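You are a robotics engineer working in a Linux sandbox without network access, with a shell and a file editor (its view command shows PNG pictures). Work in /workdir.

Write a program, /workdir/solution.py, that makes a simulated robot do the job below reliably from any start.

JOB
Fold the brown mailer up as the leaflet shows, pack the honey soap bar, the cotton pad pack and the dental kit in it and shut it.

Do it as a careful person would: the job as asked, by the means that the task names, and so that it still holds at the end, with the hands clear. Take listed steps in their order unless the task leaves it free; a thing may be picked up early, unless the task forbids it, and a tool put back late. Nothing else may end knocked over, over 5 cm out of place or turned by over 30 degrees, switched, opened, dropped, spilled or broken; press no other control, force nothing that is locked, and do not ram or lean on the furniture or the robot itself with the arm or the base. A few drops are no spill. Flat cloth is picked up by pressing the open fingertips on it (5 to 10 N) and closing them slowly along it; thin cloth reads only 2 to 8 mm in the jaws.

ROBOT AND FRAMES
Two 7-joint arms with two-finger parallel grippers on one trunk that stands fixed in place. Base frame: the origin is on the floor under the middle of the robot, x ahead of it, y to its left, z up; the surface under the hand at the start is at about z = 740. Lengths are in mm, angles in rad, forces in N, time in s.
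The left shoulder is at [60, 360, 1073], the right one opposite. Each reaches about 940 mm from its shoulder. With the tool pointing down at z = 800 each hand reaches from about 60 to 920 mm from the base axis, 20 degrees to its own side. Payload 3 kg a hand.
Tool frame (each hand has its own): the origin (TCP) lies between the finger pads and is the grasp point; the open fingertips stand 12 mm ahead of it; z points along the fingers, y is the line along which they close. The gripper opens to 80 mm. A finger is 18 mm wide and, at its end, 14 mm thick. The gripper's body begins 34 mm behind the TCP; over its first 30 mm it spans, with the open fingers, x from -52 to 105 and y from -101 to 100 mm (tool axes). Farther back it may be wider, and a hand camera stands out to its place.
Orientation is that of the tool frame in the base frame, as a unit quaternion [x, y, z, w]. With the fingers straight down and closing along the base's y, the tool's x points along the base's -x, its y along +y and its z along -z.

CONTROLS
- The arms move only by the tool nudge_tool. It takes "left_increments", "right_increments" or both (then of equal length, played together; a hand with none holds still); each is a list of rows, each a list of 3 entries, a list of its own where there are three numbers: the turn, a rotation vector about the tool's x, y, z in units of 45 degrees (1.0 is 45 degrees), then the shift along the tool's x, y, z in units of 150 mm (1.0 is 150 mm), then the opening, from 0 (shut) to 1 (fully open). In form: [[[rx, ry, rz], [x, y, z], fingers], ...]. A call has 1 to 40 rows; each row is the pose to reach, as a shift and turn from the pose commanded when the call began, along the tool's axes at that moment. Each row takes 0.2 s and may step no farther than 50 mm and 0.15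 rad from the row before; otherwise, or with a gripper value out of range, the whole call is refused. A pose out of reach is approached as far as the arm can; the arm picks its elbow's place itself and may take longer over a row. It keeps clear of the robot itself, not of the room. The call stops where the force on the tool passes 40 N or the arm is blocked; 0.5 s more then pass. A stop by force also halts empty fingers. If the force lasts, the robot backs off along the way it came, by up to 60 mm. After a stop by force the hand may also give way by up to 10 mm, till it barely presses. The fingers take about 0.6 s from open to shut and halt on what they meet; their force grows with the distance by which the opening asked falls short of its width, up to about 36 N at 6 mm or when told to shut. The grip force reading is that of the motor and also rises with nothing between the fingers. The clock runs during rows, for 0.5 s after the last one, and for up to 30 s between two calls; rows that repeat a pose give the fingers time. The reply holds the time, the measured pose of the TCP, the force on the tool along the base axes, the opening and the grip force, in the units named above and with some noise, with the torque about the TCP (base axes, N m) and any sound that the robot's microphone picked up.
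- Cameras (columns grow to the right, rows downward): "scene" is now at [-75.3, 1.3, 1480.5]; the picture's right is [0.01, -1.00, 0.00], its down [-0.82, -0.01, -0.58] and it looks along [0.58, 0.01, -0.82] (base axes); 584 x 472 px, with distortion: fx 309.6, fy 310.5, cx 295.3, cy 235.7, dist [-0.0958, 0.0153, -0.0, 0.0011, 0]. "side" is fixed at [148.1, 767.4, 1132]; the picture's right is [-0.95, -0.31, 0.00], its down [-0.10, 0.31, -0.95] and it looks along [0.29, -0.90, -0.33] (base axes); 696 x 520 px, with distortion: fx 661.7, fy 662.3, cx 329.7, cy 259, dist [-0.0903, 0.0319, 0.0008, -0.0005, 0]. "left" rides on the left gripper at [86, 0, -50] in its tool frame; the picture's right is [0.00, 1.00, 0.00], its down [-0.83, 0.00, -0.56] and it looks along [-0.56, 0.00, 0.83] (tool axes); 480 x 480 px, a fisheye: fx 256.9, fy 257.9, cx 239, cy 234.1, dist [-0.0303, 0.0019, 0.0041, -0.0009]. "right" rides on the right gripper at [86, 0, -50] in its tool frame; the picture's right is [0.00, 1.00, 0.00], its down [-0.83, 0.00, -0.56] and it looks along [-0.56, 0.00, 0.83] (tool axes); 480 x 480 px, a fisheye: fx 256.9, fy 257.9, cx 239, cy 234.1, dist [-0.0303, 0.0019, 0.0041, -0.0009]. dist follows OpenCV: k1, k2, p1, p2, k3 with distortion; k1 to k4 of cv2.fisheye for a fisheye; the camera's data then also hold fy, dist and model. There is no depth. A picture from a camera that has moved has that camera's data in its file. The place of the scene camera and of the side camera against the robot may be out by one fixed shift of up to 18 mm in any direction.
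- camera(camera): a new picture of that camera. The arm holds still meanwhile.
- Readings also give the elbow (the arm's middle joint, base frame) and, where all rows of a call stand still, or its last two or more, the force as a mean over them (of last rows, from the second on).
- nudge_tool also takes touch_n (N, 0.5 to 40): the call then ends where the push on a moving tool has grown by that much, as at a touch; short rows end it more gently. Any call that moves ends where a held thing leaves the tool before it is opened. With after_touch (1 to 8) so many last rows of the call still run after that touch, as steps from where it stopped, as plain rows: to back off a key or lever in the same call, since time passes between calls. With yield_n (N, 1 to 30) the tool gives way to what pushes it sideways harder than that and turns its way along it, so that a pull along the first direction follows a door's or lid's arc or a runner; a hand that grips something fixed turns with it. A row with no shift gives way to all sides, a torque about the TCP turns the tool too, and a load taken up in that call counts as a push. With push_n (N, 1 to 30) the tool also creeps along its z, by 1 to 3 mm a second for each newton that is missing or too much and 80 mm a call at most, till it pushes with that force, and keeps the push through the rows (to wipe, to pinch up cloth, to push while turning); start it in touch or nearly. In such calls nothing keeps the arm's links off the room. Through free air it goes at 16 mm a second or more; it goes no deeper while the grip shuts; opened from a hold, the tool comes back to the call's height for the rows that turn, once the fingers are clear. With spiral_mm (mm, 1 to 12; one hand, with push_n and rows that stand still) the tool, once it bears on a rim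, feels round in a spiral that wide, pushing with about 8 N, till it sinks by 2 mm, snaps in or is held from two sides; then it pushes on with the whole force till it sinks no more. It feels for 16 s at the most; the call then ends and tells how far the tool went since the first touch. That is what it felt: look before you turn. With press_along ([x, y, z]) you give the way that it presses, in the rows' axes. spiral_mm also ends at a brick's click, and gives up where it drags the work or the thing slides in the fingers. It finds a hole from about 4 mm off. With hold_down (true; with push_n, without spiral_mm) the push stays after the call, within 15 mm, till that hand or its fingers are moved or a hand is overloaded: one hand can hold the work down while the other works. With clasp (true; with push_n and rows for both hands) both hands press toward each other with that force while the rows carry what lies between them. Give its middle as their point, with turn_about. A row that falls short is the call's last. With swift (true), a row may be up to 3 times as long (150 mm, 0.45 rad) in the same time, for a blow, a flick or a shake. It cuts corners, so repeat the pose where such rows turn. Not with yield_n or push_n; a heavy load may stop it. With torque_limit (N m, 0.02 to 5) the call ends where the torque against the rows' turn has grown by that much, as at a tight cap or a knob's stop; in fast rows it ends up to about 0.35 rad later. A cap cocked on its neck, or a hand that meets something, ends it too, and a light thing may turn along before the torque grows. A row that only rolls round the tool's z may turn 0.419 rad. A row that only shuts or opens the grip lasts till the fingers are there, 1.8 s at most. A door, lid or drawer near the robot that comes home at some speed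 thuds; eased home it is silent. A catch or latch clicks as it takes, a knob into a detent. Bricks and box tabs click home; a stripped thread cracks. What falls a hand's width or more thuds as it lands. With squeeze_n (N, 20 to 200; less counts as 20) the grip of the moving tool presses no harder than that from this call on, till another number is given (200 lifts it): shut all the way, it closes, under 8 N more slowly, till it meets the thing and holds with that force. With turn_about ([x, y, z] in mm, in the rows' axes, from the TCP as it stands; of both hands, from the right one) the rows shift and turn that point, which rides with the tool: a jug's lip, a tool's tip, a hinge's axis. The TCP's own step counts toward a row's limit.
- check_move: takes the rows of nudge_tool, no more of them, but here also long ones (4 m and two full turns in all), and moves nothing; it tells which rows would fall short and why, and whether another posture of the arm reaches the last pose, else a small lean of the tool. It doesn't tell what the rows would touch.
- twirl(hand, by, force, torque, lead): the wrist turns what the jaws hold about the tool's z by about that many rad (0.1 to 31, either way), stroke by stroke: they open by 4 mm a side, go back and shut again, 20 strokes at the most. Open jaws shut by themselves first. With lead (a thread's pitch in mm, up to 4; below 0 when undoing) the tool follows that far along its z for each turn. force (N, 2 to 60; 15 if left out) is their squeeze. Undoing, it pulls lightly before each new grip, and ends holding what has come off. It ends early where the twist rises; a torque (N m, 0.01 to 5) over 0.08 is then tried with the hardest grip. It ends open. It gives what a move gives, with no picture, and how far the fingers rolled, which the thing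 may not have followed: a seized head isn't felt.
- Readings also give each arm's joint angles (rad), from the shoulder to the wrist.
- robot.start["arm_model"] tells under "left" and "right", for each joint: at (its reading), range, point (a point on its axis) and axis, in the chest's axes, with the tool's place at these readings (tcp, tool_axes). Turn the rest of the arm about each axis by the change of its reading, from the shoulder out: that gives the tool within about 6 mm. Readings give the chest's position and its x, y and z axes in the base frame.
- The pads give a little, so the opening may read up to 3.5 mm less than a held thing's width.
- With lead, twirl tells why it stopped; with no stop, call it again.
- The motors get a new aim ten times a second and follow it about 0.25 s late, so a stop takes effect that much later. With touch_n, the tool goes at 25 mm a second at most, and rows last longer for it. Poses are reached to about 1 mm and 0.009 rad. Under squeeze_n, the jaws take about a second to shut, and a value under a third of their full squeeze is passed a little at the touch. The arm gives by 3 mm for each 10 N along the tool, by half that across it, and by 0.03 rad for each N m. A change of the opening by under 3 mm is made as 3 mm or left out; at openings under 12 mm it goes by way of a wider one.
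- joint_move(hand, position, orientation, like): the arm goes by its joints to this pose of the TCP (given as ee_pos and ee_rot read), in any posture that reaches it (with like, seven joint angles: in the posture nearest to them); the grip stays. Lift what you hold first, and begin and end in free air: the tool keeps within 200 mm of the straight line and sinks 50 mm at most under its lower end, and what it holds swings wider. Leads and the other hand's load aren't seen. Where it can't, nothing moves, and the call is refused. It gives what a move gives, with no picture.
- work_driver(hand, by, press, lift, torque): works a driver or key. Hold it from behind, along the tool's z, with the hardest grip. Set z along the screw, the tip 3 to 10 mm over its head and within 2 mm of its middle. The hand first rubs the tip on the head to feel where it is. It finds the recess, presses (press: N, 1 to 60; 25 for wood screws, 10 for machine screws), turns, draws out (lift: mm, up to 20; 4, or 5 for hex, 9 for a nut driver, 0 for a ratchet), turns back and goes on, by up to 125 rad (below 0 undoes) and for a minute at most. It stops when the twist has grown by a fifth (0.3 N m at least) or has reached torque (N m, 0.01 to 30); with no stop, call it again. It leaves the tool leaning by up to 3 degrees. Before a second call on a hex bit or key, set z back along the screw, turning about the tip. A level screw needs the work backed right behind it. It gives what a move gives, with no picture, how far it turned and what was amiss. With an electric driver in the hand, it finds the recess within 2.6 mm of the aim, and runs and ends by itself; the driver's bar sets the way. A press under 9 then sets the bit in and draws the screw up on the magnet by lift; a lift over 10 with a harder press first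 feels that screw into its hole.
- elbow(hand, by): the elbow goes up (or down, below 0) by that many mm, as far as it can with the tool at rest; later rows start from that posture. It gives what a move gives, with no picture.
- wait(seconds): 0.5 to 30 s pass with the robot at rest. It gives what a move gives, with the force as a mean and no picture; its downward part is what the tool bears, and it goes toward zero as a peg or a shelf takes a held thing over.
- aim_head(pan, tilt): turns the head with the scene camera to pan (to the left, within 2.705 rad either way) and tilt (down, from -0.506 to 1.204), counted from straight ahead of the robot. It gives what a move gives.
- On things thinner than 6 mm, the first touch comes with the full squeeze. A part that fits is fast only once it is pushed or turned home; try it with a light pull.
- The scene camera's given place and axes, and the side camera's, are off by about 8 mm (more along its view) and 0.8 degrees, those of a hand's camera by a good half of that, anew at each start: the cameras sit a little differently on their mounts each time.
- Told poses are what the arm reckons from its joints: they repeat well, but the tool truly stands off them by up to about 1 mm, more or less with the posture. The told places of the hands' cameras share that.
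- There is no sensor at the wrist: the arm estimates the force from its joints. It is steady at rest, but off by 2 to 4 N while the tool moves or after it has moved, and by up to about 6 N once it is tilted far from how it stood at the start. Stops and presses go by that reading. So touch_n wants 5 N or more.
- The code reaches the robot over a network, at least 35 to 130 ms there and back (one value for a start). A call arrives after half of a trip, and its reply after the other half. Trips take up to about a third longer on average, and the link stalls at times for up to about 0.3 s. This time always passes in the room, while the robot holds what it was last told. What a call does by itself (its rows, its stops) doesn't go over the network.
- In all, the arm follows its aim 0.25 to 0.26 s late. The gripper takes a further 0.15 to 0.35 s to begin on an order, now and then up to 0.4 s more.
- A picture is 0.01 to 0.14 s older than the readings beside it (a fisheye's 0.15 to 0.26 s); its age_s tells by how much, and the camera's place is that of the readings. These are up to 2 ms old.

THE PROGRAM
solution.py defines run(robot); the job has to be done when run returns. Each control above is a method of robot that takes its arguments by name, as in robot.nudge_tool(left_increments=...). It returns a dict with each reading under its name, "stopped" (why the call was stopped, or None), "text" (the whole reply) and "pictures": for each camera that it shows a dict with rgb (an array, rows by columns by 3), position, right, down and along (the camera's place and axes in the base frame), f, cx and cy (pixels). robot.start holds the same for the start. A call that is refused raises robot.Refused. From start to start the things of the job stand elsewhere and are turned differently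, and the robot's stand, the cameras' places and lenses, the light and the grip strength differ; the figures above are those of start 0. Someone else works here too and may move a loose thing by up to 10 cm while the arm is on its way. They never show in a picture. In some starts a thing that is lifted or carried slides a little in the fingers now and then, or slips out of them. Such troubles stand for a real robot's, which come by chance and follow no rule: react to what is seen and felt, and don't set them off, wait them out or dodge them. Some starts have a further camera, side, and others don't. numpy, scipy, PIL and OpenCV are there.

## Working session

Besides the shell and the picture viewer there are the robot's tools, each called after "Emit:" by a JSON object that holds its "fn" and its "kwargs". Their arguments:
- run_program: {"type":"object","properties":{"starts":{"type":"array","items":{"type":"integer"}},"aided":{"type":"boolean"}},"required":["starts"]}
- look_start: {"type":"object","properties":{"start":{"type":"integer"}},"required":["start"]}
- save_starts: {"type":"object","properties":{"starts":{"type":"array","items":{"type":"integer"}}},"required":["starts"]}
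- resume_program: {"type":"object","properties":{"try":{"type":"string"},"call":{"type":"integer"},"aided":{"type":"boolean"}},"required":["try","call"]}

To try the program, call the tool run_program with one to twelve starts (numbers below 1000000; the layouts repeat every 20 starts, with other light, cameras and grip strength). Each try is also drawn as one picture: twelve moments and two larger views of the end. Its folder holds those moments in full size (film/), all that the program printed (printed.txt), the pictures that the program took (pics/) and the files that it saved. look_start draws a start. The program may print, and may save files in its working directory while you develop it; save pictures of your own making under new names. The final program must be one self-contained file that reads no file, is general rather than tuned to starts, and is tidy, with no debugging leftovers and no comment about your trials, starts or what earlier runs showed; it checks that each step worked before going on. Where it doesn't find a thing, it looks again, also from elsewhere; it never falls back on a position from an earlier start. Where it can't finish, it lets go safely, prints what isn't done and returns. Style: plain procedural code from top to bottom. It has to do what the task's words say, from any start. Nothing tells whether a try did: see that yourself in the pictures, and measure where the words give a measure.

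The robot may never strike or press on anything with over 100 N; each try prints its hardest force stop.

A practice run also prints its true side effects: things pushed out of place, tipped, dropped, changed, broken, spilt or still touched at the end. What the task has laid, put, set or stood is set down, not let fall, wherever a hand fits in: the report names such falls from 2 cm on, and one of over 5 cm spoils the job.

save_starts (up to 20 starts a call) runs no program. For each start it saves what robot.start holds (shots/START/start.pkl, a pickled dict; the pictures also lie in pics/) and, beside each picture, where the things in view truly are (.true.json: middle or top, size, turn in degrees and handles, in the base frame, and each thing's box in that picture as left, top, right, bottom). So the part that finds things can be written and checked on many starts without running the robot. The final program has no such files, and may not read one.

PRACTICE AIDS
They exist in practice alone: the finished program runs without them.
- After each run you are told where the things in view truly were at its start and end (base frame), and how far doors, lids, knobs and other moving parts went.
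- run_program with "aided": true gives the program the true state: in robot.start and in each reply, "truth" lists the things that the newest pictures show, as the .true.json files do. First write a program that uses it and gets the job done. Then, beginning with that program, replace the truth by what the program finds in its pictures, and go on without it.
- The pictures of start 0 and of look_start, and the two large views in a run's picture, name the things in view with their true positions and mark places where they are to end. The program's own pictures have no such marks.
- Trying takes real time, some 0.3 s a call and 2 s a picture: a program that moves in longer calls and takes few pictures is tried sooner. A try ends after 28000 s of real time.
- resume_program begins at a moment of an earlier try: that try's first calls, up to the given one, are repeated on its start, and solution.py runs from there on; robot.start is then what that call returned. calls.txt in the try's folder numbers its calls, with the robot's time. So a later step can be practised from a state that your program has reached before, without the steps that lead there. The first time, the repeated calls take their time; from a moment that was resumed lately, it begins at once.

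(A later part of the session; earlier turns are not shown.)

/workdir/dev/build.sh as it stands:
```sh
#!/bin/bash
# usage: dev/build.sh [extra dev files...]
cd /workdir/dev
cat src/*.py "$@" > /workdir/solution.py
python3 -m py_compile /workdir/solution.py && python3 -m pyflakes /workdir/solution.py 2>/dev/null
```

```bash
cd /workdir; python3 dev/mock.py 080_start84 2>&1 | tail -15; cat dev/mock.py | head -50
```

```text
## SURVEY seen  M[ 509.1 -271.5  289.4] z739.3 slide [0. 0. 0.]
## Traceback (most recent call last):
"""runs solution.py against a fake robot that replays the pictures of an earlier run: catches plain errors"""
import sys,os,pickle,glob; import numpy as np
from scipy.spatial.transform import Rotation as R
run=sys.argv[1] if len(sys.argv)>1 else '075_start24'
L=[pickle.load(open(f,'rb')) for f in sorted(glob.glob(f'/workdir/runs/{run}/look*.pkl'))]
G={}; exec(compile(open('/workdir/solution.py').read(),'solution.py','exec'),G); os.makedirs('/tmp/mock',exist_ok=True); os.chdir('/tmp/mock')
def stack():
    f=sys._getframe(); out=[]
    while f: out.append(f); f=f.f_back
    return out
class Robot:
    class Refused(Exception): pass
    def __init__(s):
        s.p={'left':np.array([521.,256,1082]),'right':np.array([598.,-184,1019])}; s.R={h:R.from_quat([0,1,0,0]) for h in s.p}; s.w={h:80. for h in s.p}; s.t=0; s.n=0; s.cur=L[1]; s.start=s.read()
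    def read(s,stopped=None,text=''):
        d={'stopped':stopped,'text':text,'clock':s.t,'pictures':{}}
        for h in s.p: d.update({h+'_ee_pos':s.p[h].tolist(),h+'_ee_rot':s.R[h].as_quat().tolist(),h+'_gripper_width':s.w[h],h+'_wrist_force':[0,0,0],h+'_joint angles':[0]*7})
        return d
    def step(s):
        fr=[f for f in stack() if f.f_code.co_name=='repeat']
        if fr: s.what=fr[0].f_locals['what']; s.cur=next((d for d in L if d['what']==s.what),s.cur)
    def nudge_tool(s,**k):
        names=[f.f_code.co_name for f in stack()]
        if 'look' not in names and 'take_good' not in names: s.step()
        for h in s.p:
            rows=k.get(h+'_increments')
            if not rows: continue
            a=np.array([[0]*6]+[r[0]+r[1] for r in rows]); assert len(rows)<=40 and np.linalg.norm(np.diff(a[:,3:],axis=0),axis=1).max()*150<=50
            rr=R.from_rotvec(a[:,:3]*np.pi/4); assert (rr[:-1].inv()*rr[1:]).magnitude().max()<=0.15
            s.p[h]=s.p[h]+s.R[h].apply(a[-1,3:]*150); s.R[h]=s.R[h]*rr[-1]; s.t+=0.2*len(rows)
            name=next((f.f_locals['name'] for f in stack() if f.f_code.co_name=='pack'),None)
            s.w[h]=max(rows[-1][2]*80,G['GOODS'][name][name==G['KIT']] if name else 3)
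        if 'touch_down' in names:
            for h in s.p:
                if k.get(h+'_increments'): s.p[h][2]=755.4
            return s.read('by as much as')
        return s.read(text='heard: click' if 'lock_side' in names else '')
    def wait(s,seconds): s.t+=seconds; return s.read()
    def joint_move(s,hand,position,orientation,like): s.p[hand]=np.array(position); s.R[hand]=R.from_quat(orientation); return s.read()
    def camera(s,camera):
        fr={f.f_code.co_name:f for f in stack()}
        if 'survey' in fr: v=L[0]['views'][s.n]; s.n+=1
        elif 'take_good' in fr: v=next(d for d in L if d['what']=='hover '+fr['take_good'].f_locals['name'])['views'][0]
        else: v=next(v for v in s.cur['views'] if v['name']==camera)
        v=dict(v); v['right'],v['down'],v['along']=v['told axes'].T
        return {'pictures':{camera:v},'text':''}
G['well_placed']=lambda s:True
_l=G['look']
def look(o=()):
    m=ROB.cur['truth']['brown mailer']; G['S']['place']=np.array([*m['centre'][:2],m['yaw']],float); _l(o)
```

```bash
cd /workdir; dev/build.sh aid.py aid_vision.py; python3 dev/mock.py 080_start84 2>&1 | tail -3 | cut -c1-200; tail -5 /tmp/mock/log.txt | cut -c1-200; dev/build.sh aid.py aid_vision.py _inj3.py
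```

```text
## LOOK28 c349 t685 put the tuck flap in: seen F=90 B=92 L=83 T=92 lfe=90 lbe=90 lo=91 lt=90 li=90 lg=78 rfe=90 rbe=90 ro=90 rt=90 ri=90 rg=130 M[ 428.2 -129.4  -84.6] q 
## LOOK29 c359 t707 press the lid home: seen F=90 B=92 L=84 T=91 lfe=90 lbe=90 lo=91 lt=90 li=90 lg=78 rfe=90 rbe=90 ro=89 rt=90 ri=90 rg=130 M[ 428.1 -129.   -84.6] q 0.
## The mailer is folded, packed and shut.
tail: cannot open '/tmp/mock/log.txt' for reading: No such file or directory
```

Emit:
{"fn": "run_program", "kwargs": {"starts": [189,190,191,192,193,195,196,197,198,199,200,201], "aided": true}}

```text
start 189: the program ran to its end; ended at 1021 s after 400 calls; force stops 0; side effects: none; picture: runs/092_start189/film.png
truly, at the start (base frame, mm): brown mailer middle [530.0, -153.0, 741.0], turned -162.0 degrees; honey soap bar middle [510.0, 265.0, 753.0], turned 152.0 degrees; brown mailer inside top [531.0, -157.0, 743.0], turned -162.0 degrees; cotton pad pack middle [459.0, 200.0, 752.0], turned 146.0 degrees; dental kit middle [414.0, 141.0, 752.0], turned 140.0 degrees; brown mailer left back ear middle [672.0, -200.0, 741.0], turned to 0.0 degrees (shut 90.0, open 0.0); brown mailer left outer wall middle [654.0, -112.0, 741.0], turned to -0.0 degrees (shut 90.0, open 0.0); brown mailer left wall top middle [688.0, -101.0, 741.0], turned to 0.0 degrees (shut 90.0, open 0.0); brown mailer left inner wall middle [722.0, -90.0, 741.0], turned to 0.0 degrees (shut 90.0, open 0.0); brown mailer left lid wing middle [691.0, -288.0, 741.0], turned to 0.0 degrees (shut 90.0, open 0.0); brown mailer back wall middle [558.0, -239.0, 741.0], turned to -0.0 degrees (shut 90.0, open 0.0); brown mailer left front ear middle [617.0, -31.0, 741.0], turned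 to -0.0 degrees (shut 90.0, open 0.0); mailer leaflet middle [918.0, -198.0, 873.0], turned -89.0 degrees; brown mailer lid middle [585.0, -322.0, 741.0], turned to -0.0 degrees (shut 90.0, open 0.0); welcome goods tray middle [464.0, 206.0, 744.0], turned 142.0 degrees; brown mailer front wall middle [502.0, -68.0, 741.0], turned to 0.0 degrees (shut 90.0, open 0.0)
truly, at the end (base frame, mm): brown mailer middle [442.0, -115.0, 741.0], turned -87.0 degrees; honey soap bar middle [472.0, -76.0, 752.0], turned -87.0 degrees; brown mailer inside top [446.0, -115.0, 743.0], turned -87.0 degrees; cotton pad pack middle [476.0, -155.0, 751.0], turned -88.0 degrees; dental kit middle [432.0, -112.0, 751.0], turned -87.0 degrees; brown mailer left wall top middle [437.0, -20.0, 807.0], turned to 83.9 degrees (shut 90.0, open 0.0); brown mailer right wall top middle [447.0, -210.0, 807.0], turned to 87.9 degrees (shut 90.0, open 0.0); brown mailer left outer wall middle [437.0, -17.0, 774.0], turned to 89.6 degrees (shut 90.0, open 0.0); brown mailer left lid wing middle [438.0, -29.0, 780.0], turned to 92.5 degrees (shut 90.0, open 0.0); brown mailer right front ear middle [415.0, -212.0, 773.0], turned to 89.5 degrees (shut 90.0, open 0.0); brown mailer right outer wall middle [447.0, -213.0, 774.0], turned to 89.6 degrees (shut 90.0, open 0.0); brown mailer left inner wall middle [437.0, -24.0, 775.0], turned to 95.4 degrees (shut 90.0, open 0.0); brown mailer left front ear middle [405.0, -22.0, 773.0], turned to 89.5 degrees (shut 90.0, open 0.0); brown mailer right lid wing middle [448.0, -201.0, 780.0], turned to 91.8 degrees (shut 90.0, open 0.0); brown mailer right inner wall middle [447.0, -206.0, 775.0], turned to 91.5 degrees (shut 90.0, open 0.0); brown mailer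 left back ear middle [468.0, -18.0, 772.0], turned to 89.5 degrees (shut 90.0, open 0.0)
truly, parts that move: brown mailer left back ear turns from 90 (shut) to 0 (open) degrees: 0 at the start, -0.7 to 160.8 on the way, 89.5 at the end; brown mailer left outer wall turns from 90 (shut) to 0 (open) degrees: -0 at the start, -2.8 to 90.1 on the way, 89.6 at the end; brown mailer left wall top turns from 90 (shut) to 0 (open) degrees: 0 at the start, 0 to 97.9 on the way, 83.9 at the end; brown mailer left inner wall turns from 90 (shut) to 0 (open) degrees: 0 at the start, 0 to 110.6 on the way, 95.4 at the end; brown mailer left lid wing turns from 90 (shut) to 0 (open) degrees: 0 at the start, -1.1 to 156.1 on the way, 92.5 at the end; brown mailer back wall turns from 90 (shut) to 0 (open) degrees: -0 at the start, -0 to 138.2 on the way, 90.9 at the end; brown mailer left front ear turns from 90 (shut) to 0 (open) degrees: -0 at the start, -0 to 160.8 on the way, 89.5 at the end; brown mailer lid turns from 90 (shut) to 0 (open) degrees: -0 at the start, -74.6 to 91.5 on the way, 91.5 at the end

start 190: the program ran to its end; ended at 890 s after 335 calls; force stops 0; side effects: none; picture: runs/092_start190/film.png
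truly, at the start (base frame, mm): brown mailer middle [471.0, -48.0, 741.0], turned -88.0 degrees; honey soap bar middle [558.0, 297.0, 753.0], turned 99.0 degrees; brown mailer inside top [475.0, -48.0, 743.0], turned -88.0 degrees; cotton pad pack middle [475.0, 299.0, 752.0], turned 92.0 degrees; dental kit middle [401.0, 301.0, 752.0], turned 86.0 degrees; brown mailer right lid wing middle [653.0, -154.0, 741.0], turned to 0.0 degrees (shut 90.0, open 0.0); brown mailer lid middle [650.0, -43.0, 741.0], turned to -0.0 degrees (shut 90.0, open 0.0); brown mailer right back ear middle [563.0, -166.0, 741.0], turned to 0.0 degrees (shut 90.0, open 0.0); brown mailer tuck flap middle [734.0, -41.0, 741.0], turned to -0.0 degrees (shut 90.0, open 0.0); brown mailer back wall middle [561.0, -45.0, 741.0], turned to -0.0 degrees (shut 90.0, open 0.0); mailer leaflet middle [913.0, -124.0, 873.0], turned -74.0 degrees; brown mailer right outer wall middle [475.0, -179.0, 741.0], turned to -0.0 degrees (shut 90.0, open 0.0); brown mailer left lid wing middle [647.0, 68.0, 741.0], turned to 0.0 degrees (shut 90.0, open 0.0); brown mailer right wall top middle [476.0, -215.0, 741.0], turned to 0.0 degrees (shut 90.0, open 0.0); brown mailer right inner wall middle [477.0, -250.0, 741.0], turned to 0.0 degrees (shut 90.0, open 0.0); brown mailer left back ear middle [556.0, 75.0, 741.0], turned to 0.0 degrees (shut 90.0, open 0.0)
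truly, at the end (base frame, mm): brown mailer middle [426.0, -129.0, 741.0], turned -85.0 degrees; honey soap bar middle [444.0, -87.0, 752.0], turned 97.0 degrees; brown mailer inside top [430.0, -128.0, 743.0], turned -85.0 degrees; cotton pad pack middle [455.0, -167.0, 751.0], turned 95.0 degrees; dental kit middle [412.0, -127.0, 751.0], turned 97.0 degrees; brown mailer left wall top middle [417.0, -34.0, 807.0], turned to 86.2 degrees (shut 90.0, open 0.0); brown mailer right wall top middle [435.0, -224.0, 807.0], turned to 88.3 degrees (shut 90.0, open 0.0); brown mailer left outer wall middle [417.0, -31.0, 774.0], turned to 89.6 degrees (shut 90.0, open 0.0); brown mailer left lid wing middle [419.0, -43.0, 780.0], turned to 92.4 degrees (shut 90.0, open 0.0); brown mailer right front ear middle [403.0, -226.0, 773.0], turned to 89.5 degrees (shut 90.0, open 0.0); brown mailer left inner wall middle [417.0, -38.0, 775.0], turned to 93.2 degrees (shut 90.0, open 0.0); brown mailer left front ear middle [385.0, -37.0, 773.0], turned to 89.5 degrees (shut 90.0, open 0.0); brown mailer right outer wall middle [435.0, -227.0, 774.0], turned to 89.6 degrees (shut 90.0, open 0.0); brown mailer right lid wing middle [435.0, -215.0, 780.0], turned to 91.8 degrees (shut 90.0, open 0.0); brown mailer left back ear middle [448.0, -31.0, 772.0], turned to 89.5 degrees (shut 90.0, open 0.0); brown mailer right inner wall middle [435.0, -220.0, 775.0], turned to 91.1 degrees (shut 90.0, open 0.0)
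truly, parts that move: brown mailer right lid wing turns from 90 (shut) to 0 (open) degrees: 0 at the start, -0.7 to 155.1 on the way, 91.8 at the end; brown mailer lid turns from 90 (shut) to 0 (open) degrees: -0 at the start, -73.1 to 91.3 on the way, 91.3 at the end; brown mailer right back ear turns from 90 (shut) to 0 (open) degrees: 0 at the start, 0 to 160.6 on the way, 89.5 at the end; brown mailer tuck flap turns from 90 (shut) to 0 (open) degrees: -0 at the start, -2.3 to 120.6 on the way, 88.3 at the end; brown mailer back wall turns from 90 (shut) to 0 (open) degrees: -0 at the start, -0 to 138.4 on the way, 91.1 at the end; brown mailer right outer wall turns from 90 (shut) to 0 (open) degrees: -0 at the start, -0 to 90.3 on the way, 89.6 at the end; brown mailer left lid wing turns from 90 (shut) to 0 (open) degrees: 0 at the start, -1 to 155.8 on the way, 92.4 at the end; brown mailer right wall top turns from 90 (shut) to 0 (open) degrees: 0 at the start, 0 to 98.1 on the way, 88.3 at the end

start 191: the program ran to its end; ended at 940 s after 353 calls; force stops 0; side effects: none; picture: runs/092_start191/film.png
truly, at the start (base frame, mm): brown mailer middle [511.0, -179.0, 741.0], turned -110.0 degrees; honey soap bar middle [659.0, 152.0, 753.0], turned 97.0 degrees; brown mailer inside top [515.0, -181.0, 743.0], turned -110.0 degrees; cotton pad pack middle [576.0, 157.0, 752.0], turned 90.0 degrees; dental kit middle [502.0, 161.0, 752.0], turned 84.0 degrees; brown mailer front wall middle [427.0, -148.0, 741.0], turned to 0.0 degrees (shut 90.0, open 0.0); brown mailer back wall middle [596.0, -211.0, 741.0], turned to -0.0 degrees (shut 90.0, open 0.0); brown mailer right outer wall middle [466.0, -302.0, 741.0], turned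 to -0.0 degrees (shut 90.0, open 0.0); brown mailer right front ear middle [386.0, -262.0, 741.0], turned to -0.0 degrees (shut 90.0, open 0.0); brown mailer right back ear middle [552.0, -323.0, 741.0], turned to 0.0 degrees (shut 90.0, open 0.0); brown mailer left outer wall middle [556.0, -56.0, 741.0], turned to -0.0 degrees (shut 90.0, open 0.0); brown mailer right wall top middle [453.0, -336.0, 741.0], turned to 0.0 degrees (shut 90.0, open 0.0); brown mailer left front ear middle [470.0, -36.0, 741.0], turned to -0.0 degrees (shut 90.0, open 0.0); brown mailer left back ear middle [636.0, -97.0, 741.0], turned to 0.0 degrees (shut 90.0, open 0.0); brown mailer left wall top middle [569.0, -23.0, 741.0], turned to 0.0 degrees (shut 90.0, open 0.0); brown mailer right inner wall middle [441.0, -369.0, 741.0], turned to 0.0 degrees (shut 90.0, open 0.0)
truly, at the end (base frame, mm): brown mailer middle [439.0, -119.0, 741.0], turned -86.0 degrees; honey soap bar middle [463.0, -80.0, 752.0], turned 94.0 degrees; brown mailer inside top [443.0, -119.0, 743.0], turned -86.0 degrees; cotton pad pack middle [470.0, -159.0, 751.0], turned 93.0 degrees; dental kit middle [424.0, -114.0, 751.0], turned 95.0 degrees; brown mailer left wall top middle [432.0, -24.0, 807.0], turned to 84.9 degrees (shut 90.0, open 0.0); brown mailer right wall top middle [446.0, -214.0, 807.0], turned to 85.7 degrees (shut 90.0, open 0.0); brown mailer left outer wall middle [432.0, -21.0, 774.0], turned to 89.6 degrees (shut 90.0, open 0.0); brown mailer right front ear middle [414.0, -216.0, 773.0], turned to 89.5 degrees (shut 90.0, open 0.0); brown mailer left lid wing middle [434.0, -33.0, 780.0], turned to 91.7 degrees (shut 90.0, open 0.0); brown mailer right outer wall middle [446.0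, -217.0, 774.0], turned to 89.6 degrees (shut 90.0, open 0.0); brown mailer left inner wall middle [433.0, -28.0, 775.0], turned to 94.4 degrees (shut 90.0, open 0.0); brown mailer left front ear middle [400.0, -26.0, 773.0], turned to 89.5 degrees (shut 90.0, open 0.0); brown mailer right lid wing middle [446.0, -204.0, 780.0], turned to 92.6 degrees (shut 90.0, open 0.0); brown mailer right inner wall middle [446.0, -210.0, 775.0], turned to 93.7 degrees (shut 90.0, open 0.0); brown mailer left back ear middle [464.0, -22.0, 772.0], turned to 89.5 degrees (shut 90.0, open 0.0)
truly, parts that move: brown mailer front wall turns from 90 (shut) to 0 (open) degrees: 0 at the start, -35.9 to 119.7 on the way, 89.4 at the end; brown mailer back wall turns from 90 (shut) to 0 (open) degrees: -0 at the start, -0 to 137.5 on the way, 90.9 at the end; brown mailer right outer wall turns from 90 (shut) to 0 (open) degrees: -0 at the start, -0 to 90.3 on the way, 89.6 at the end; brown mailer right front ear turns from 90 (shut) to 0 (open) degrees: -0 at the start, -0 to 158.7 on the way, 89.5 at the end; brown mailer right back ear turns from 90 (shut) to 0 (open) degrees: 0 at the start, 0 to 158.2 on the way, 89.5 at the end; brown mailer left outer wall turns from 90 (shut) to 0 (open) degrees: -0 at the start, -2.3 to 90.3 on the way, 89.6 at the end; brown mailer right wall top turns from 90 (shut) to 0 (open) degrees: 0 at the start, 0 to 97.9 on the way, 85.7 at the end; brown mailer left front ear turns from 90 (shut) to 0 (open) degrees: -0 at the start, -0 to 161.4 on the way, 89.5 at the end

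start 192: the program ran to its end; ended at 912 s after 345 calls; force stops 0; side effects: none; picture: runs/092_start192/film.png
truly, at the start (base frame, mm): brown mailer middle [475.0, -120.0, 741.0], turned 143.0 degrees; honey soap bar middle [503.0, 227.0, 753.0], turned 82.0 degrees; brown mailer inside top [473.0, -123.0, 743.0], turned 143.0 degrees; cotton pad pack middle [424.0, 254.0, 752.0], turned 75.0 degrees; dental kit middle [354.0, 277.0, 752.0], turned 69.0 degrees; brown mailer left outer wall middle [580.0, -199.0, 741.0], turned to -0.0 degrees (shut 90.0, open 0.0); brown mailer left wall top middle [608.0, -221.0, 741.0], turned to 0.0 degrees (shut 90.0, open 0.0); brown mailer left front ear middle [625.0, -122.0, 741.0], turned to -0.0 degrees (shut 90.0, open 0.0); brown mailer left inner wall middle [636.0, -242.0, 741.0], turned to 0.0 degrees (shut 90.0, open 0.0); brown mailer left back ear middle [518.0, -263.0, 741.0], turned to 0.0 degrees (shut 90.0, open 0.0); welcome goods tray middle [432.0, 251.0, 744.0], turned 72.0 degrees; brown mailer front wall middle [530.0, -48.0, 741.0], turned to 0.0 degrees (shut 90.0, open 0.0); brown mailer back wall middle [421.0, -191.0, 741.0], turned to -0.0 degrees (shut 90.0, open 0.0); brown mailer left lid wing middle [455.0, -329.0, 741.0], turned to 0.0 degrees (shut 90.0, open 0.0); mailer leaflet middle [860.0, -120.0, 873.0], turned -111.0 degrees; brown mailer lid middle [367.0, -262.0, 741.0], turned to -0.0 degrees (shut 90.0, open 0.0)
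truly, at the end (base frame, mm): brown mailer middle [421.0, -129.0, 741.0], turned -85.0 degrees; honey soap bar middle [446.0, -89.0, 752.0], turned 97.0 degrees; brown mailer inside top [425.0, -128.0, 743.0], turned -85.0 degrees; cotton pad pack middle [451.0, -167.0, 751.0], turned 93.0 degrees; dental kit middle [408.0, -124.0, 751.0], turned 95.0 degrees; brown mailer left wall top middle [412.0, -34.0, 807.0], turned to 89.2 degrees (shut 90.0, open 0.0); brown mailer right wall top middle [429.0, -223.0, 807.0], turned to 88.2 degrees (shut 90.0, open 0.0); brown mailer left outer wall middle [412.0, -30.0, 774.0], turned to 89.6 degrees (shut 90.0, open 0.0); brown mailer right front ear middle [396.0, -226.0, 773.0], turned to 89.5 degrees (shut 90.0, open 0.0); brown mailer right outer wall middle [429.0, -227.0, 774.0], turned to 89.6 degrees (shut 90.0, open 0.0); brown mailer left lid wing middle [414.0, -43.0, 780.0], turned to 92.4 degrees (shut 90.0, open 0.0); brown mailer right lid wing middle [429.0, -214.0, 780.0], turned to 93.4 degrees (shut 90.0, open 0.0); brown mailer left inner wall middle [413.0, -37.0, 775.0], turned to 90.2 degrees (shut 90.0, open 0.0); brown mailer left front ear middle [380.0, -36.0, 773.0], turned to 89.5 degrees (shut 90.0, open 0.0); brown mailer right inner wall middle [428.0, -220.0, 775.0], turned to 91.2 degrees (shut 90.0, open 0.0); brown mailer left back ear middle [444.0, -31.0, 772.0], turned to 89.5 degrees (shut 90.0, open 0.0)
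truly, parts that move: brown mailer left outer wall turns from 90 (shut) to 0 (open) degrees: -0 at the start, -2.7 to 89.9 on the way, 89.6 at the end; brown mailer left wall top turns from 90 (shut) to 0 (open) degrees: 0 at the start, 0 to 98.1 on the way, 89.2 at the end; brown mailer left front ear turns from 90 (shut) to 0 (open) degrees: -0 at the start, -0 to 158.5 on the way, 89.5 at the end; brown mailer left inner wall turns from 90 (shut) to 0 (open) degrees: 0 at the start, 0 to 100.9 on the way, 90.2 at the end; brown mailer left back ear turns from 90 (shut) to 0 (open) degrees: 0 at the start, -0.4 to 160 on the way, 89.5 at the end; brown mailer front wall turns from 90 (shut) to 0 (open) degrees: 0 at the start, -37.3 to 121.8 on the way, 89.3 at the end; brown mailer back wall turns from 90 (shut) to 0 (open) degrees: -0 at the start, -0 to 137.9 on the way, 91.1 at the end; brown mailer left lid wing turns from 90 (shut) to 0 (open) degrees: 0 at the start, -1.4 to 155.8 on the way, 92.4 at the end

start 193: the program ran to its end; ended at 854 s after 319 calls; force stops 0; side effects: none; picture: runs/092_start193/film.png
truly, at the start (base frame, mm): brown mailer middle [430.0, -127.0, 741.0], turned -110.0 degrees; honey soap bar middle [462.0, 213.0, 753.0], turned -34.0 degrees; brown mailer inside top [434.0, -128.0, 743.0], turned -110.0 degrees; cotton pad pack middle [520.0, 273.0, 752.0], turned -41.0 degrees; dental kit middle [571.0, 326.0, 752.0], turned -47.0 degrees; welcome goods tray middle [514.0, 267.0, 744.0], turned -44.0 degrees; brown mailer back wall middle [515.0, -158.0, 741.0], turned to -0.0 degrees (shut 90.0, open 0.0); brown mailer lid middle [598.0, -188.0, 741.0], turned to -0.0 degrees (shut 90.0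, open 0.0); brown mailer left back ear middle [554.0, -44.0, 741.0], turned to 0.0 degrees (shut 90.0, open 0.0); brown mailer left lid wing middle [636.0, -83.0, 741.0], turned to 0.0 degrees (shut 90.0, open 0.0); brown mailer left outer wall middle [475.0, -4.0, 741.0], turned to -0.0 degrees (shut 90.0, open 0.0); brown mailer right back ear middle [472.0, -270.0, 741.0], turned to 0.0 degrees (shut 90.0, open 0.0); brown mailer right lid wing middle [560.0, -292.0, 741.0], turned to 0.0 degrees (shut 90.0, open 0.0); brown mailer tuck flap middle [678.0, -217.0, 741.0], turned to -0.0 degrees (shut 90.0, open 0.0); brown mailer left wall top middle [487.0, 30.0, 741.0], turned to 0.0 degrees (shut 90.0, open 0.0); brown mailer right outer wall middle [385.0, -250.0, 741.0], turned to -0.0 degrees (shut 90.0, open 0.0)
truly, at the end (base frame, mm): brown mailer middle [429.0, -128.0, 741.0], turned -85.0 degrees; honey soap bar middle [460.0, -90.0, 752.0], turned 95.0 degrees; brown mailer inside top [433.0, -128.0, 743.0], turned -85.0 degrees; cotton pad pack middle [462.0, -163.0, 751.0], turned 93.0 degrees; dental kit middle [422.0, -124.0, 751.0], turned -86.0 degrees; brown mailer left wall top middle [422.0, -33.0, 807.0], turned to 87.8 degrees (shut 90.0, open 0.0); brown mailer right wall top middle [437.0, -223.0, 807.0], turned to 83.0 degrees (shut 90.0, open 0.0); brown mailer left outer wall middle [421.0, -30.0, 774.0], turned to 89.6 degrees (shut 90.0, open 0.0); brown mailer right front ear middle [404.0, -225.0, 773.0], turned to 89.5 degrees (shut 90.0, open 0.0); brown mailer left lid wing middle [423.0, -43.0, 780.0], turned to 93.9 degrees (shut 90.0, open 0.0); brown mailer right outer wall middle [437.0, -226.0, 774.0], turned to 89.6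 degrees (shut 90.0, open 0.0); brown mailer right lid wing middle [437.0, -214.0, 780.0], turned to 90.6 degrees (shut 90.0, open 0.0); brown mailer left inner wall middle [422.0, -37.0, 775.0], turned to 91.6 degrees (shut 90.0, open 0.0); brown mailer left front ear middle [389.0, -36.0, 773.0], turned to 89.5 degrees (shut 90.0, open 0.0); brown mailer right inner wall middle [436.0, -219.0, 775.0], turned to 96.3 degrees (shut 90.0, open 0.0); brown mailer left back ear middle [453.0, -31.0, 772.0], turned to 89.5 degrees (shut 90.0, open 0.0)
truly, parts that move: brown mailer back wall turns from 90 (shut) to 0 (open) degrees: -0 at the start, -0 to 137.6 on the way, 91 at the end; brown mailer lid turns from 90 (shut) to 0 (open) degrees: -0 at the start, -72.2 to 91.3 on the way, 91.3 at the end; brown mailer left back ear turns from 90 (shut) to 0 (open) degrees: 0 at the start, -0.4 to 158.1 on the way, 89.5 at the end; brown mailer left lid wing turns from 90 (shut) to 0 (open) degrees: 0 at the start, -1.5 to 158.3 on the way, 93.9 at the end; brown mailer left outer wall turns from 90 (shut) to 0 (open) degrees: -0 at the start, -2.4 to 90 on the way, 89.6 at the end; brown mailer right back ear turns from 90 (shut) to 0 (open) degrees: 0 at the start, 0 to 159.3 on the way, 89.5 at the end; brown mailer right lid wing turns from 90 (shut) to 0 (open) degrees: 0 at the start, -1.1 to 152.8 on the way, 90.6 at the end; brown mailer tuck flap turns from 90 (shut) to 0 (open) degrees: -0 at the start, -0 to 120.3 on the way, 88.3 at the end

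start 195: the program ran to its end; ended at 935 s after 348 calls; force stops 0; side effects: none; picture: runs/092_start195/film.png
truly, at the start (base frame, mm): brown mailer middle [509.0, -188.0, 741.0], turned -111.0 degrees; honey soap bar middle [473.0, 116.0, 753.0], turned -64.0 degrees; brown mailer inside top [513.0, -190.0, 743.0], turned -111.0 degrees; cotton pad pack middle [553.0, 138.0, 752.0], turned -71.0 degrees; dental kit middle [624.0, 158.0, 752.0], turned -77.0 degrees; welcome goods tray middle [545.0, 136.0, 744.0], turned -74.0 degrees; brown mailer left inner wall middle [582.0, 0.0, 741.0], turned to 0.0 degrees (shut 90.0, open 0.0); brown mailer left wall top middle [569.0, -33.0, 741.0], turned to 0.0 degrees (shut 90.0, open 0.0); brown mailer back wall middle [594.0, -221.0, 741.0], turned to -0.0 degrees (shut 90.0, open 0.0); brown mailer right back ear middle [549.0, -333.0, 741.0], turned to 0.0 degrees (shut 90.0, open 0.0); brown mailer right outer wall middle [463.0, -311.0, 741.0], turned to -0.0 degrees (shut 90.0, open 0.0); brown mailer front wall middle [426.0, -156.0, 741.0], turned to 0.0 degrees (shut 90.0, open 0.0); brown mailer left outer wall middle [556.0, -66.0, 741.0], turned to -0.0 degrees (shut 90.0, open 0.0); thread tape reel middle [912.0, 357.0, 762.0], turned -90.0 degrees; brown mailer lid middle [676.0, -252.0, 741.0], turned to -0.0 degrees (shut 90.0, open 0.0); brown mailer left back ear middle [635.0, -108.0, 741.0], turned to 0.0 degrees (shut 90.0, open 0.0)
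truly, at the end (base frame, mm): brown mailer middle [443.0, -114.0, 741.0], turned -89.0 degrees; honey soap bar middle [470.0, -72.0, 752.0], turned -90.0 degrees; brown mailer inside top [447.0, -114.0, 743.0], turned -89.0 degrees; cotton pad pack middle [469.0, -152.0, 751.0], turned -92.0 degrees; dental kit middle [429.0, -109.0, 751.0], turned -90.0 degrees; brown mailer left wall top middle [442.0, -19.0, 807.0], turned to 87.9 degrees (shut 90.0, open 0.0); brown mailer right wall top middle [443.0, -209.0, 807.0], turned to 89.8 degrees (shut 90.0, open 0.0); brown mailer left outer wall middle [442.0, -15.0, 774.0], turned to 89.6 degrees (shut 90.0, open 0.0); brown mailer left front ear middle [409.0, -19.0, 773.0], turned to 89.5 degrees (shut 90.0, open 0.0); brown mailer left lid wing middle [443.0, -28.0, 780.0], turned to 93.2 degrees (shut 90.0, open 0.0); brown mailer right outer wall middle [443.0, -212.0, 774.0], turned to 89.6 degrees (shut 90.0, open 0.0); brown mailer left inner wall middle [442.0, -23.0, 775.0], turned to 91.5 degrees (shut 90.0, open 0.0); brown mailer right front ear middle [411.0, -209.0, 773.0], turned to 89.5 degrees (shut 90.0, open 0.0); brown mailer right lid wing middle [445.0, -200.0, 780.0], turned to 91.9 degrees (shut 90.0, open 0.0); brown mailer right inner wall middle [443.0, -205.0, 775.0], turned to 89.6 degrees (shut 90.0, open 0.0); brown mailer left back ear middle [473.0, -19.0, 772.0], turned to 89.5 degrees (shut 90.0, open 0.0)
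truly, parts that move: brown mailer left inner wall turns from 90 (shut) to 0 (open) degrees: 0 at the start, 0 to 109.3 on the way, 91.5 at the end; brown mailer left wall top turns from 90 (shut) to 0 (open) degrees: 0 at the start, 0 to 98.1 on the way, 87.9 at the end; brown mailer back wall turns from 90 (shut) to 0 (open) degrees: -0 at the start, -0 to 137.6 on the way, 90.9 at the end; brown mailer right back ear turns from 90 (shut) to 0 (open) degrees: 0 at the start, 0 to 160 on the way, 89.5 at the end; brown mailer right outer wall turns from 90 (shut) to 0 (open) degrees: -0 at the start, -0 to 90.1 on the way, 89.6 at the end; brown mailer front wall turns from 90 (shut) to 0 (open) degrees: 0 at the start, -36.6 to 120.4 on the way, 89.4 at the end; brown mailer left outer wall turns from 90 (shut) to 0 (open) degrees: -0 at the start, -2.5 to 90 on the way, 89.6 at the end; brown mailer lid turns from 90 (shut) to 0 (open) degrees: -0 at the start, -72.4 to 91.5 on the way, 91.5 at the end

start 196: the program ran to its end; ended at 916 s after 343 calls; force stops 0; side effects: none; picture: runs/092_start196/film.png
truly, at the start (base frame, mm): brown mailer middle [506.0, -288.0, 741.0], turned -90.0 degrees; honey soap bar middle [456.0, 165.0, 753.0], turned -173.0 degrees; brown mailer inside top [510.0, -288.0, 743.0], turned -90.0 degrees; cotton pad pack middle [451.0, 82.0, 752.0], turned 180.0 degrees; dental kit middle [447.0, 8.0, 752.0], turned 174.0 degrees; welcome goods tray middle [452.0, 90.0, 744.0], turned 177.0 degrees; brown mailer back wall middle [596.0, -288.0, 741.0], turned to -0.0 degrees (shut 90.0, open 0.0); brown mailer front wall middle [416.0, -288.0, 741.0], turned to 0.0 degrees (shut 90.0, open 0.0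); brown mailer right outer wall middle [506.0, -419.0, 741.0], turned to -0.0 degrees (shut 90.0, open 0.0); brown mailer right back ear middle [595.0, -409.0, 741.0], turned to 0.0 degrees (shut 90.0, open 0.0); brown mailer left outer wall middle [506.0, -157.0, 741.0], turned to -0.0 degrees (shut 90.0, open 0.0); brown mailer left back ear middle [595.0, -168.0, 741.0], turned to 0.0 degrees (shut 90.0, open 0.0); brown mailer left inner wall middle [506.0, -86.0, 741.0], turned to 0.0 degrees (shut 90.0, open 0.0); brown mailer right front ear middle [418.0, -409.0, 741.0], turned to -0.0 degrees (shut 90.0, open 0.0); brown mailer right wall top middle [506.0, -455.0, 741.0], turned to 0.0 degrees (shut 90.0, open 0.0); brown mailer lid middle [685.0, -288.0, 741.0], turned to -0.0 degrees (shut 90.0, open 0.0)
truly, at the end (base frame, mm): brown mailer middle [413.0, -157.0, 741.0], turned -85.0 degrees; honey soap bar middle [442.0, -119.0, 752.0], turned -85.0 degrees; brown mailer inside top [417.0, -157.0, 743.0], turned -85.0 degrees; cotton pad pack middle [448.0, -195.0, 751.0], turned -85.0 degrees; dental kit middle [403.0, -154.0, 751.0], turned -86.0 degrees; brown mailer left wall top middle [405.0, -62.0, 807.0], turned to 89.2 degrees (shut 90.0, open 0.0); brown mailer right wall top middle [420.0, -252.0, 807.0], turned to 88.5 degrees (shut 90.0, open 0.0); brown mailer left outer wall middle [404.0, -59.0, 774.0], turned to 89.6 degrees (shut 90.0, open 0.0); brown mailer right front ear middle [388.0, -255.0, 773.0], turned to 89.5 degrees (shut 90.0, open 0.0); brown mailer left lid wing middle [407.0, -72.0, 780.0], turned to 93.0 degrees (shut 90.0, open 0.0); brown mailer right outer wall middle [421.0, -256.0, 774.0], turned to 89.6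 degrees (shut 90.0, open 0.0); welcome goods tray middle [452.0, 90.0, 744.0], turned 177.0 degrees; brown mailer right lid wing middle [421.0, -244.0, 780.0], turned to 91.1 degrees (shut 90.0, open 0.0); brown mailer left inner wall middle [405.0, -66.0, 775.0], turned to 90.2 degrees (shut 90.0, open 0.0); brown mailer left front ear middle [373.0, -65.0, 773.0], turned to 89.5 degrees (shut 90.0, open 0.0); brown mailer right inner wall middle [420.0, -248.0, 775.0], turned to 90.9 degrees (shut 90.0, open 0.0)
truly, parts that move: brown mailer back wall turns from 90 (shut) to 0 (open) degrees: -0 at the start, -0 to 137.4 on the way, 91 at the end; brown mailer front wall turns from 90 (shut) to 0 (open) degrees: 0 at the start, -35.7 to 119.8 on the way, 89.4 at the end; brown mailer right outer wall turns from 90 (shut) to 0 (open) degrees: -0 at the start, -0 to 90.4 on the way, 89.6 at the end; brown mailer right back ear turns from 90 (shut) to 0 (open) degrees: 0 at the start, 0 to 160.9 on the way, 89.5 at the end; brown mailer left outer wall turns from 90 (shut) to 0 (open) degrees: -0 at the start, -2.2 to 90.3 on the way, 89.6 at the end; brown mailer left back ear turns from 90 (shut) to 0 (open) degrees: 0 at the start, -0.3 to 157.1 on the way, 89.5 at the end; brown mailer left inner wall turns from 90 (shut) to 0 (open) degrees: 0 at the start, 0 to 104.9 on the way, 90.2 at the end; brown mailer right front ear turns from 90 (shut) to 0 (open) degrees: -0 at the start, -0 to 159.5 on the way, 89.5 at the end

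start 197: the program ran to its end; ended at 877 s after 330 calls; force stops 0; side effects: none; picture: runs/092_start197/film.png
truly, at the start (base frame, mm): brown mailer middle [493.0, -246.0, 741.0], turned -80.0 degrees; honey soap bar middle [609.0, 173.0, 753.0], turned 115.0 degrees; brown mailer inside top [496.0, -245.0, 743.0], turned -80.0 degrees; cotton pad pack middle [529.0, 151.0, 752.0], turned 109.0 degrees; dental kit middle [458.0, 131.0, 752.0], turned 103.0 degrees; welcome goods tray middle [537.0, 153.0, 744.0], turned 105.0 degrees; brown mailer front wall middle [404.0, -261.0, 741.0], turned to 0.0 degrees (shut 90.0, open 0.0); brown mailer back wall middle [581.0, -231.0, 741.0], turned to -0.0 degrees (shut 90.0, open 0.0); brown mailer right outer wall middle [514.0, -375.0, 741.0], turned to -0.0 degrees (shut 90.0, open 0.0); brown mailer right front ear middle [425.0, -379.0, 741.0], turned to -0.0 degrees (shut 90.0, open 0.0); brown mailer left outer wall middle [471.0, -117.0, 741.0], turned to -0.0 degrees (shut 90.0, open 0.0); brown mailer left front ear middle [385.0, -142.0, 741.0], turned to -0.0 degrees (shut 90.0, open 0.0); brown mailer right back ear middle [600.0, -350.0, 741.0], turned to 0.0 degrees (shut 90.0, open 0.0); brown mailer right wall top middle [520.0, -410.0, 741.0], turned to 0.0 degrees (shut 90.0, open 0.0); brown mailer left back ear middle [560.0, -112.0, 741.0], turned to 0.0 degrees (shut 90.0, open 0.0); brown mailer left wall top middle [465.0, -81.0, 741.0], turned to 0.0 degrees (shut 90.0, open 0.0)
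truly, at the end (base frame, mm): brown mailer middle [433.0, -114.0, 741.0], turned -87.0 degrees; honey soap bar middle [462.0, -75.0, 752.0], turned 93.0 degrees; brown mailer inside top [437.0, -114.0, 743.0], turned -87.0 degrees; cotton pad pack middle [467.0, -153.0, 751.0], turned 92.0 degrees; dental kit middle [424.0, -113.0, 751.0], turned 92.0 degrees; brown mailer left wall top middle [428.0, -19.0, 807.0], turned to 87.0 degrees (shut 90.0, open 0.0); brown mailer right wall top middle [437.0, -209.0, 807.0], turned to 87.7 degrees (shut 90.0, open 0.0); brown mailer left outer wall middle [428.0, -16.0, 774.0], turned to 89.6 degrees (shut 90.0, open 0.0); brown mailer left lid wing middle [430.0, -29.0, 780.0], turned to 94.4 degrees (shut 90.0, open 0.0); brown mailer right front ear middle [405.0, -211.0, 773.0], turned to 89.5 degrees (shut 90.0, open 0.0); brown mailer right outer wall middle [437.0, -213.0, 774.0], turned to 89.6 degrees (shut 90.0, open 0.0); brown mailer left front ear middle [396.0, -21.0, 773.0], turned to 89.5 degrees (shut 90.0, open 0.0); brown mailer left inner wall middle [428.0, -23.0, 775.0], turned to 92.3 degrees (shut 90.0, open 0.0); brown mailer right lid wing middle [438.0, -201.0, 780.0], turned to 90.8 degrees (shut 90.0, open 0.0); brown mailer right inner wall middle [437.0, -205.0, 775.0], turned to 91.7 degrees (shut 90.0, open 0.0); brown mailer left back ear middle [460.0, -18.0, 772.0], turned to 89.5 degrees (shut 90.0, open 0.0)
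truly, parts that move: brown mailer front wall turns from 90 (shut) to 0 (open) degrees: 0 at the start, -37.2 to 118.8 on the way, 89.4 at the end; brown mailer back wall turns from 90 (shut) to 0 (open) degrees: -0 at the start, -0 to 137.8 on the way, 90.9 at the end; brown mailer right outer wall turns from 90 (shut) to 0 (open) degrees: -0 at the start, -0 to 90.2 on the way, 89.6 at the end; brown mailer right front ear turns from 90 (shut) to 0 (open) degrees: -0 at the start, -0 to 159.3 on the way, 89.5 at the end; brown mailer left outer wall turns from 90 (shut) to 0 (open) degrees: -0 at the start, -2.6 to 90.2 on the way, 89.6 at the end; brown mailer left front ear turns from 90 (shut) to 0 (open) degrees: -0 at the start, -0 to 160.3 on the way, 89.5 at the end; brown mailer right back ear turns from 90 (shut) to 0 (open) degrees: 0 at the start, 0 to 160.3 on the way, 89.5 at the end; brown mailer right wall top turns from 90 (shut) to 0 (open) degrees: 0 at the start, 0 to 88 on the way, 87.7 at the end

start 198: the program ran to its end; ended at 917 s after 345 calls; force stops 0; side effects: none; picture: runs/092_start198/film.png
truly, at the start (base frame, mm): brown mailer middle [505.0, -161.0, 741.0], turned -86.0 degrees; honey soap bar middle [500.0, 195.0, 753.0], turned -99.0 degrees; brown mailer inside top [509.0, -160.0, 743.0], turned -86.0 degrees; cotton pad pack middle [578.0, 167.0, 752.0], turned -106.0 degrees; dental kit middle [648.0, 143.0, 752.0], turned -112.0 degrees; brown mailer right back ear middle [603.0, -274.0, 741.0], turned to 0.0 degrees (shut 90.0, open 0.0); brown mailer right wall top middle [518.0, -327.0, 741.0], turned to 0.0 degrees (shut 90.0, open 0.0); brown mailer right outer wall middle [515.0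, -291.0, 741.0], turned to -0.0 degrees (shut 90.0, open 0.0); brown mailer right inner wall middle [521.0, -362.0, 741.0], turned to 0.0 degrees (shut 90.0, open 0.0); brown mailer right lid wing middle [692.0, -258.0, 741.0], turned to 0.0 degrees (shut 90.0, open 0.0); welcome goods tray middle [571.0, 170.0, 744.0], turned -109.0 degrees; brown mailer back wall middle [595.0, -154.0, 741.0], turned to -0.0 degrees (shut 90.0, open 0.0); brown mailer right front ear middle [426.0, -287.0, 741.0], turned to -0.0 degrees (shut 90.0, open 0.0); brown mailer lid middle [683.0, -147.0, 741.0], turned to -0.0 degrees (shut 90.0, open 0.0); brown mailer front wall middle [416.0, -167.0, 741.0], turned to 0.0 degrees (shut 90.0, open 0.0); brown mailer tuck flap middle [767.0, -140.0, 741.0], turned to -0.0 degrees (shut 90.0, open 0.0)
truly, at the end (base frame, mm): brown mailer middle [441.0, -118.0, 741.0], turned -88.0 degrees; honey soap bar middle [470.0, -79.0, 752.0], turned -87.0 degrees; brown mailer inside top [445.0, -118.0, 743.0], turned -88.0 degrees; cotton pad pack middle [473.0, -158.0, 751.0], turned -88.0 degrees; dental kit middle [431.0, -115.0, 751.0], turned -89.0 degrees; brown mailer left wall top middle [437.0, -23.0, 807.0], turned to 87.7 degrees (shut 90.0, open 0.0); brown mailer right wall top middle [445.0, -213.0, 807.0], turned to 88.0 degrees (shut 90.0, open 0.0); brown mailer left outer wall middle [437.0, -19.0, 774.0], turned to 89.6 degrees (shut 90.0, open 0.0); brown mailer right outer wall middle [445.0, -216.0, 774.0], turned to 89.6 degrees (shut 90.0, open 0.0); brown mailer right front ear middle [413.0, -214.0, 773.0], turned to 89.5 degrees (shut 90.0, open 0.0); brown mailer left lid wing middle [439.0, -32.0, 780.0], turned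 to 93.3 degrees (shut 90.0, open 0.0); brown mailer right lid wing middle [446.0, -204.0, 780.0], turned to 92.9 degrees (shut 90.0, open 0.0); brown mailer left front ear middle [405.0, -24.0, 773.0], turned to 89.5 degrees (shut 90.0, open 0.0); brown mailer left inner wall middle [437.0, -27.0, 775.0], turned to 91.7 degrees (shut 90.0, open 0.0); brown mailer right inner wall middle [445.0, -209.0, 775.0], turned to 91.4 degrees (shut 90.0, open 0.0); brown mailer left back ear middle [468.0, -22.0, 772.0], turned to 89.5 degrees (shut 90.0, open 0.0)
truly, parts that move: brown mailer right back ear turns from 90 (shut) to 0 (open) degrees: 0 at the start, 0 to 160.8 on the way, 89.5 at the end; brown mailer right wall top turns from 90 (shut) to 0 (open) degrees: 0 at the start, 0 to 97.6 on the way, 88 at the end; brown mailer right outer wall turns from 90 (shut) to 0 (open) degrees: -0 at the start, -0.1 to 90.2 on the way, 89.6 at the end; brown mailer right inner wall turns from 90 (shut) to 0 (open) degrees: 0 at the start, 0 to 110.5 on the way, 91.4 at the end; brown mailer right lid wing turns from 90 (shut) to 0 (open) degrees: 0 at the start, -0.8 to 156.8 on the way, 92.9 at the end; brown mailer back wall turns from 90 (shut) to 0 (open) degrees: -0 at the start, -0 to 137.9 on the way, 91 at the end; brown mailer right front ear turns from 90 (shut) to 0 (open) degrees: -0 at the start, -0 to 159.1 on the way, 89.5 at the end; brown mailer lid turns from 90 (shut) to 0 (open) degrees: -0 at the start, -73 to 91.4 on the way, 91.4 at the end

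start 199: the program ran to its end; ended at 927 s after 346 calls; force stops 0; side effects: none; picture: runs/092_start199/film.png
truly, at the start (base frame, mm): brown mailer middle [499.0, -199.0, 741.0], turned -103.0 degrees; honey soap bar middle [497.0, 249.0, 753.0], turned -173.0 degrees; brown mailer inside top [503.0, -200.0, 743.0], turned -103.0 degrees; cotton pad pack middle [494.0, 166.0, 752.0], turned -179.0 degrees; dental kit middle [491.0, 92.0, 752.0], turned 175.0 degrees; welcome goods tray middle [494.0, 174.0, 744.0], turned 177.0 degrees; brown mailer right back ear middle [559.0, -336.0, 741.0], turned to 0.0 degrees (shut 90.0, open 0.0); brown mailer right lid wing middle [649.0, -347.0, 741.0], turned to 0.0 degrees (shut 90.0, open 0.0); brown mailer back wall middle [587.0, -219.0, 741.0], turned to -0.0 degrees (shut 90.0, open 0.0); brown mailer lid middle [673.0, -238.0, 741.0], turned to -0.0 degrees (shut 90.0, open 0.0); brown mailer right outer wall middle [470.0, -327.0, 741.0], turned to -0.0 degrees (shut 90.0, open 0.0); brown mailer right wall top middle [462.0, -362.0, 741.0], turned to 0.0 degrees (shut 90.0, open 0.0); brown mailer right inner wall middle [454.0, -396.0, 741.0], turned to 0.0 degrees (shut 90.0, open 0.0); thread tape reel middle [862.0, 357.0, 762.0], turned -90.0 degrees; brown mailer tuck flap middle [756.0, -257.0, 741.0], turned to -0.0 degrees (shut 90.0, open 0.0); thread tape reel middle [860.0, 360.0, 747.0], turned -90.0 degrees
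truly, at the end (base frame, mm): brown mailer middle [441.0, -116.0, 741.0], turned -87.0 degrees; honey soap bar middle [467.0, -76.0, 752.0], turned -87.0 degrees; brown mailer inside top [445.0, -116.0, 743.0], turned -87.0 degrees; cotton pad pack middle [473.0, -157.0, 751.0], turned -86.0 degrees; dental kit middle [429.0, -115.0, 751.0], turned -87.0 degrees; brown mailer left wall top middle [436.0, -21.0, 807.0], turned to 86.4 degrees (shut 90.0, open 0.0); brown mailer right wall top middle [446.0, -211.0, 807.0], turned to 89.1 degrees (shut 90.0, open 0.0); brown mailer left outer wall middle [436.0, -18.0, 774.0], turned to 89.6 degrees (shut 90.0, open 0.0); brown mailer left lid wing middle [438.0, -31.0, 780.0], turned to 92.9 degrees (shut 90.0, open 0.0); brown mailer right front ear middle [414.0, -213.0, 773.0], turned to 89.5 degrees (shut 90.0, open 0.0); brown mailer right outer wall middle [446.0, -215.0, 774.0], turned to 89.6 degrees (shut 90.0, open 0.0); brown mailer left front ear middle [404.0, -23.0, 773.0], turned to 89.5 degrees (shut 90.0, open 0.0); brown mailer left inner wall middle [436.0, -25.0, 775.0], turned to 92.9 degrees (shut 90.0, open 0.0); brown mailer right lid wing middle [447.0, -203.0, 780.0], turned to 91.2 degrees (shut 90.0, open 0.0); brown mailer right inner wall middle [446.0, -208.0, 775.0], turned to 90.3 degrees (shut 90.0, open 0.0); brown mailer left back ear middle [467.0, -20.0, 772.0], turned to 89.5 degrees (shut 90.0, open 0.0)
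truly, parts that move: brown mailer right back ear turns from 90 (shut) to 0 (open) degrees: 0 at the start, 0 to 158.4 on the way, 89.5 at the end; brown mailer right lid wing turns from 90 (shut) to 0 (open) degrees: 0 at the start, -0.6 to 153.8 on the way, 91.2 at the end; brown mailer back wall turns from 90 (shut) to 0 (open) degrees: -0 at the start, -0 to 137.4 on the way, 90.9 at the end; brown mailer lid turns from 90 (shut) to 0 (open) degrees: -0 at the start, -74.6 to 91.4 on the way, 91.4 at the end; brown mailer right outer wall turns from 90 (shut) to 0 (open) degrees: -0 at the start, -0 to 90.3 on the way, 89.6 at the end; brown mailer right wall top turns from 90 (shut) to 0 (open) degrees: 0 at the start, 0 to 97.9 on the way, 89.1 at the end; brown mailer right inner wall turns from 90 (shut) to 0 (open) degrees: 0 at the start, 0 to 110.4 on the way, 90.3 at the end; brown mailer tuck flap turns from 90 (shut) to 0 (open) degrees: -0 at the start, -2.5 to 120.2 on the way, 88.2 at the end

start 200: the program ran to its end; ended at 946 s after 353 calls; force stops 0; side effects: none; picture: runs/092_start200/film.png
truly, at the start (base frame, mm): brown mailer middle [403.0, -194.0, 741.0], turned -76.0 degrees; honey soap bar middle [544.0, 147.0, 753.0], turned 45.0 degrees; brown mailer inside top [407.0, -193.0, 743.0], turned -76.0 degrees; cotton pad pack middle [496.0, 215.0, 752.0], turned 38.0 degrees; dental kit middle [453.0, 276.0, 752.0], turned 32.0 degrees; brown mailer lid middle [576.0, -150.0, 741.0], turned to -0.0 degrees (shut 90.0, open 0.0); brown mailer tuck flap middle [658.0, -129.0, 741.0], turned to -0.0 degrees (shut 90.0, open 0.0); brown mailer right lid wing middle [604.0, -258.0, 741.0], turned to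 0.0 degrees (shut 90.0, open 0.0); brown mailer back wall middle [491.0, -172.0, 741.0], turned to -0.0 degrees (shut 90.0, open 0.0); brown mailer right back ear middle [519.0, -289.0, 741.0], turned to 0.0 degrees (shut 90.0, open 0.0); brown mailer left lid wing middle [549.0, -43.0, 741.0], turned to 0.0 degrees (shut 90.0, open 0.0); mailer leaflet middle [835.0, -217.0, 873.0], turned -96.0 degrees; brown mailer left back ear middle [459.0, -56.0, 741.0], turned to 0.0 degrees (shut 90.0, open 0.0); welcome goods tray middle [500.0, 209.0, 744.0], turned 35.0 degrees; brown mailer right outer wall middle [436.0, -321.0, 741.0], turned to -0.0 degrees (shut 90.0, open 0.0); brown mailer right wall top middle [444.0, -356.0, 741.0], turned to 0.0 degrees (shut 90.0, open 0.0)
truly, at the end (base frame, mm): brown mailer middle [434.0, -119.0, 741.0], turned -87.0 degrees; honey soap bar middle [456.0, -72.0, 752.0], turned 89.0 degrees; brown mailer inside top [438.0, -118.0, 743.0], turned -87.0 degrees; cotton pad pack middle [461.0, -155.0, 751.0], turned 93.0 degrees; dental kit middle [418.0, -115.0, 751.0], turned 93.0 degrees; brown mailer left wall top middle [429.0, -24.0, 807.0], turned to 82.3 degrees (shut 90.0, open 0.0); brown mailer right wall top middle [439.0, -214.0, 807.0], turned to 86.2 degrees (shut 90.0, open 0.0); brown mailer left outer wall middle [429.0, -20.0, 774.0], turned to 89.6 degrees (shut 90.0, open 0.0); brown mailer right front ear middle [407.0, -215.0, 773.0], turned to 89.5 degrees (shut 90.0, open 0.0); brown mailer right outer wall middle [439.0, -217.0, 774.0], turned to 89.6 degrees (shut 90.0, open 0.0); brown mailer left lid wing middle [431.0, -32.0, 780.0], turned to 91.4 degrees (shut 90.0, open 0.0); brown mailer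 right lid wing middle [440.0, -204.0, 780.0], turned to 92.7 degrees (shut 90.0, open 0.0); brown mailer left inner wall middle [429.0, -27.0, 775.0], turned to 97.0 degrees (shut 90.0, open 0.0); brown mailer left front ear middle [397.0, -25.0, 773.0], turned to 89.5 degrees (shut 90.0, open 0.0); brown mailer right inner wall middle [439.0, -210.0, 775.0], turned to 93.1 degrees (shut 90.0, open 0.0); brown mailer left back ear middle [460.0, -22.0, 772.0], turned to 89.5 degrees (shut 90.0, open 0.0)
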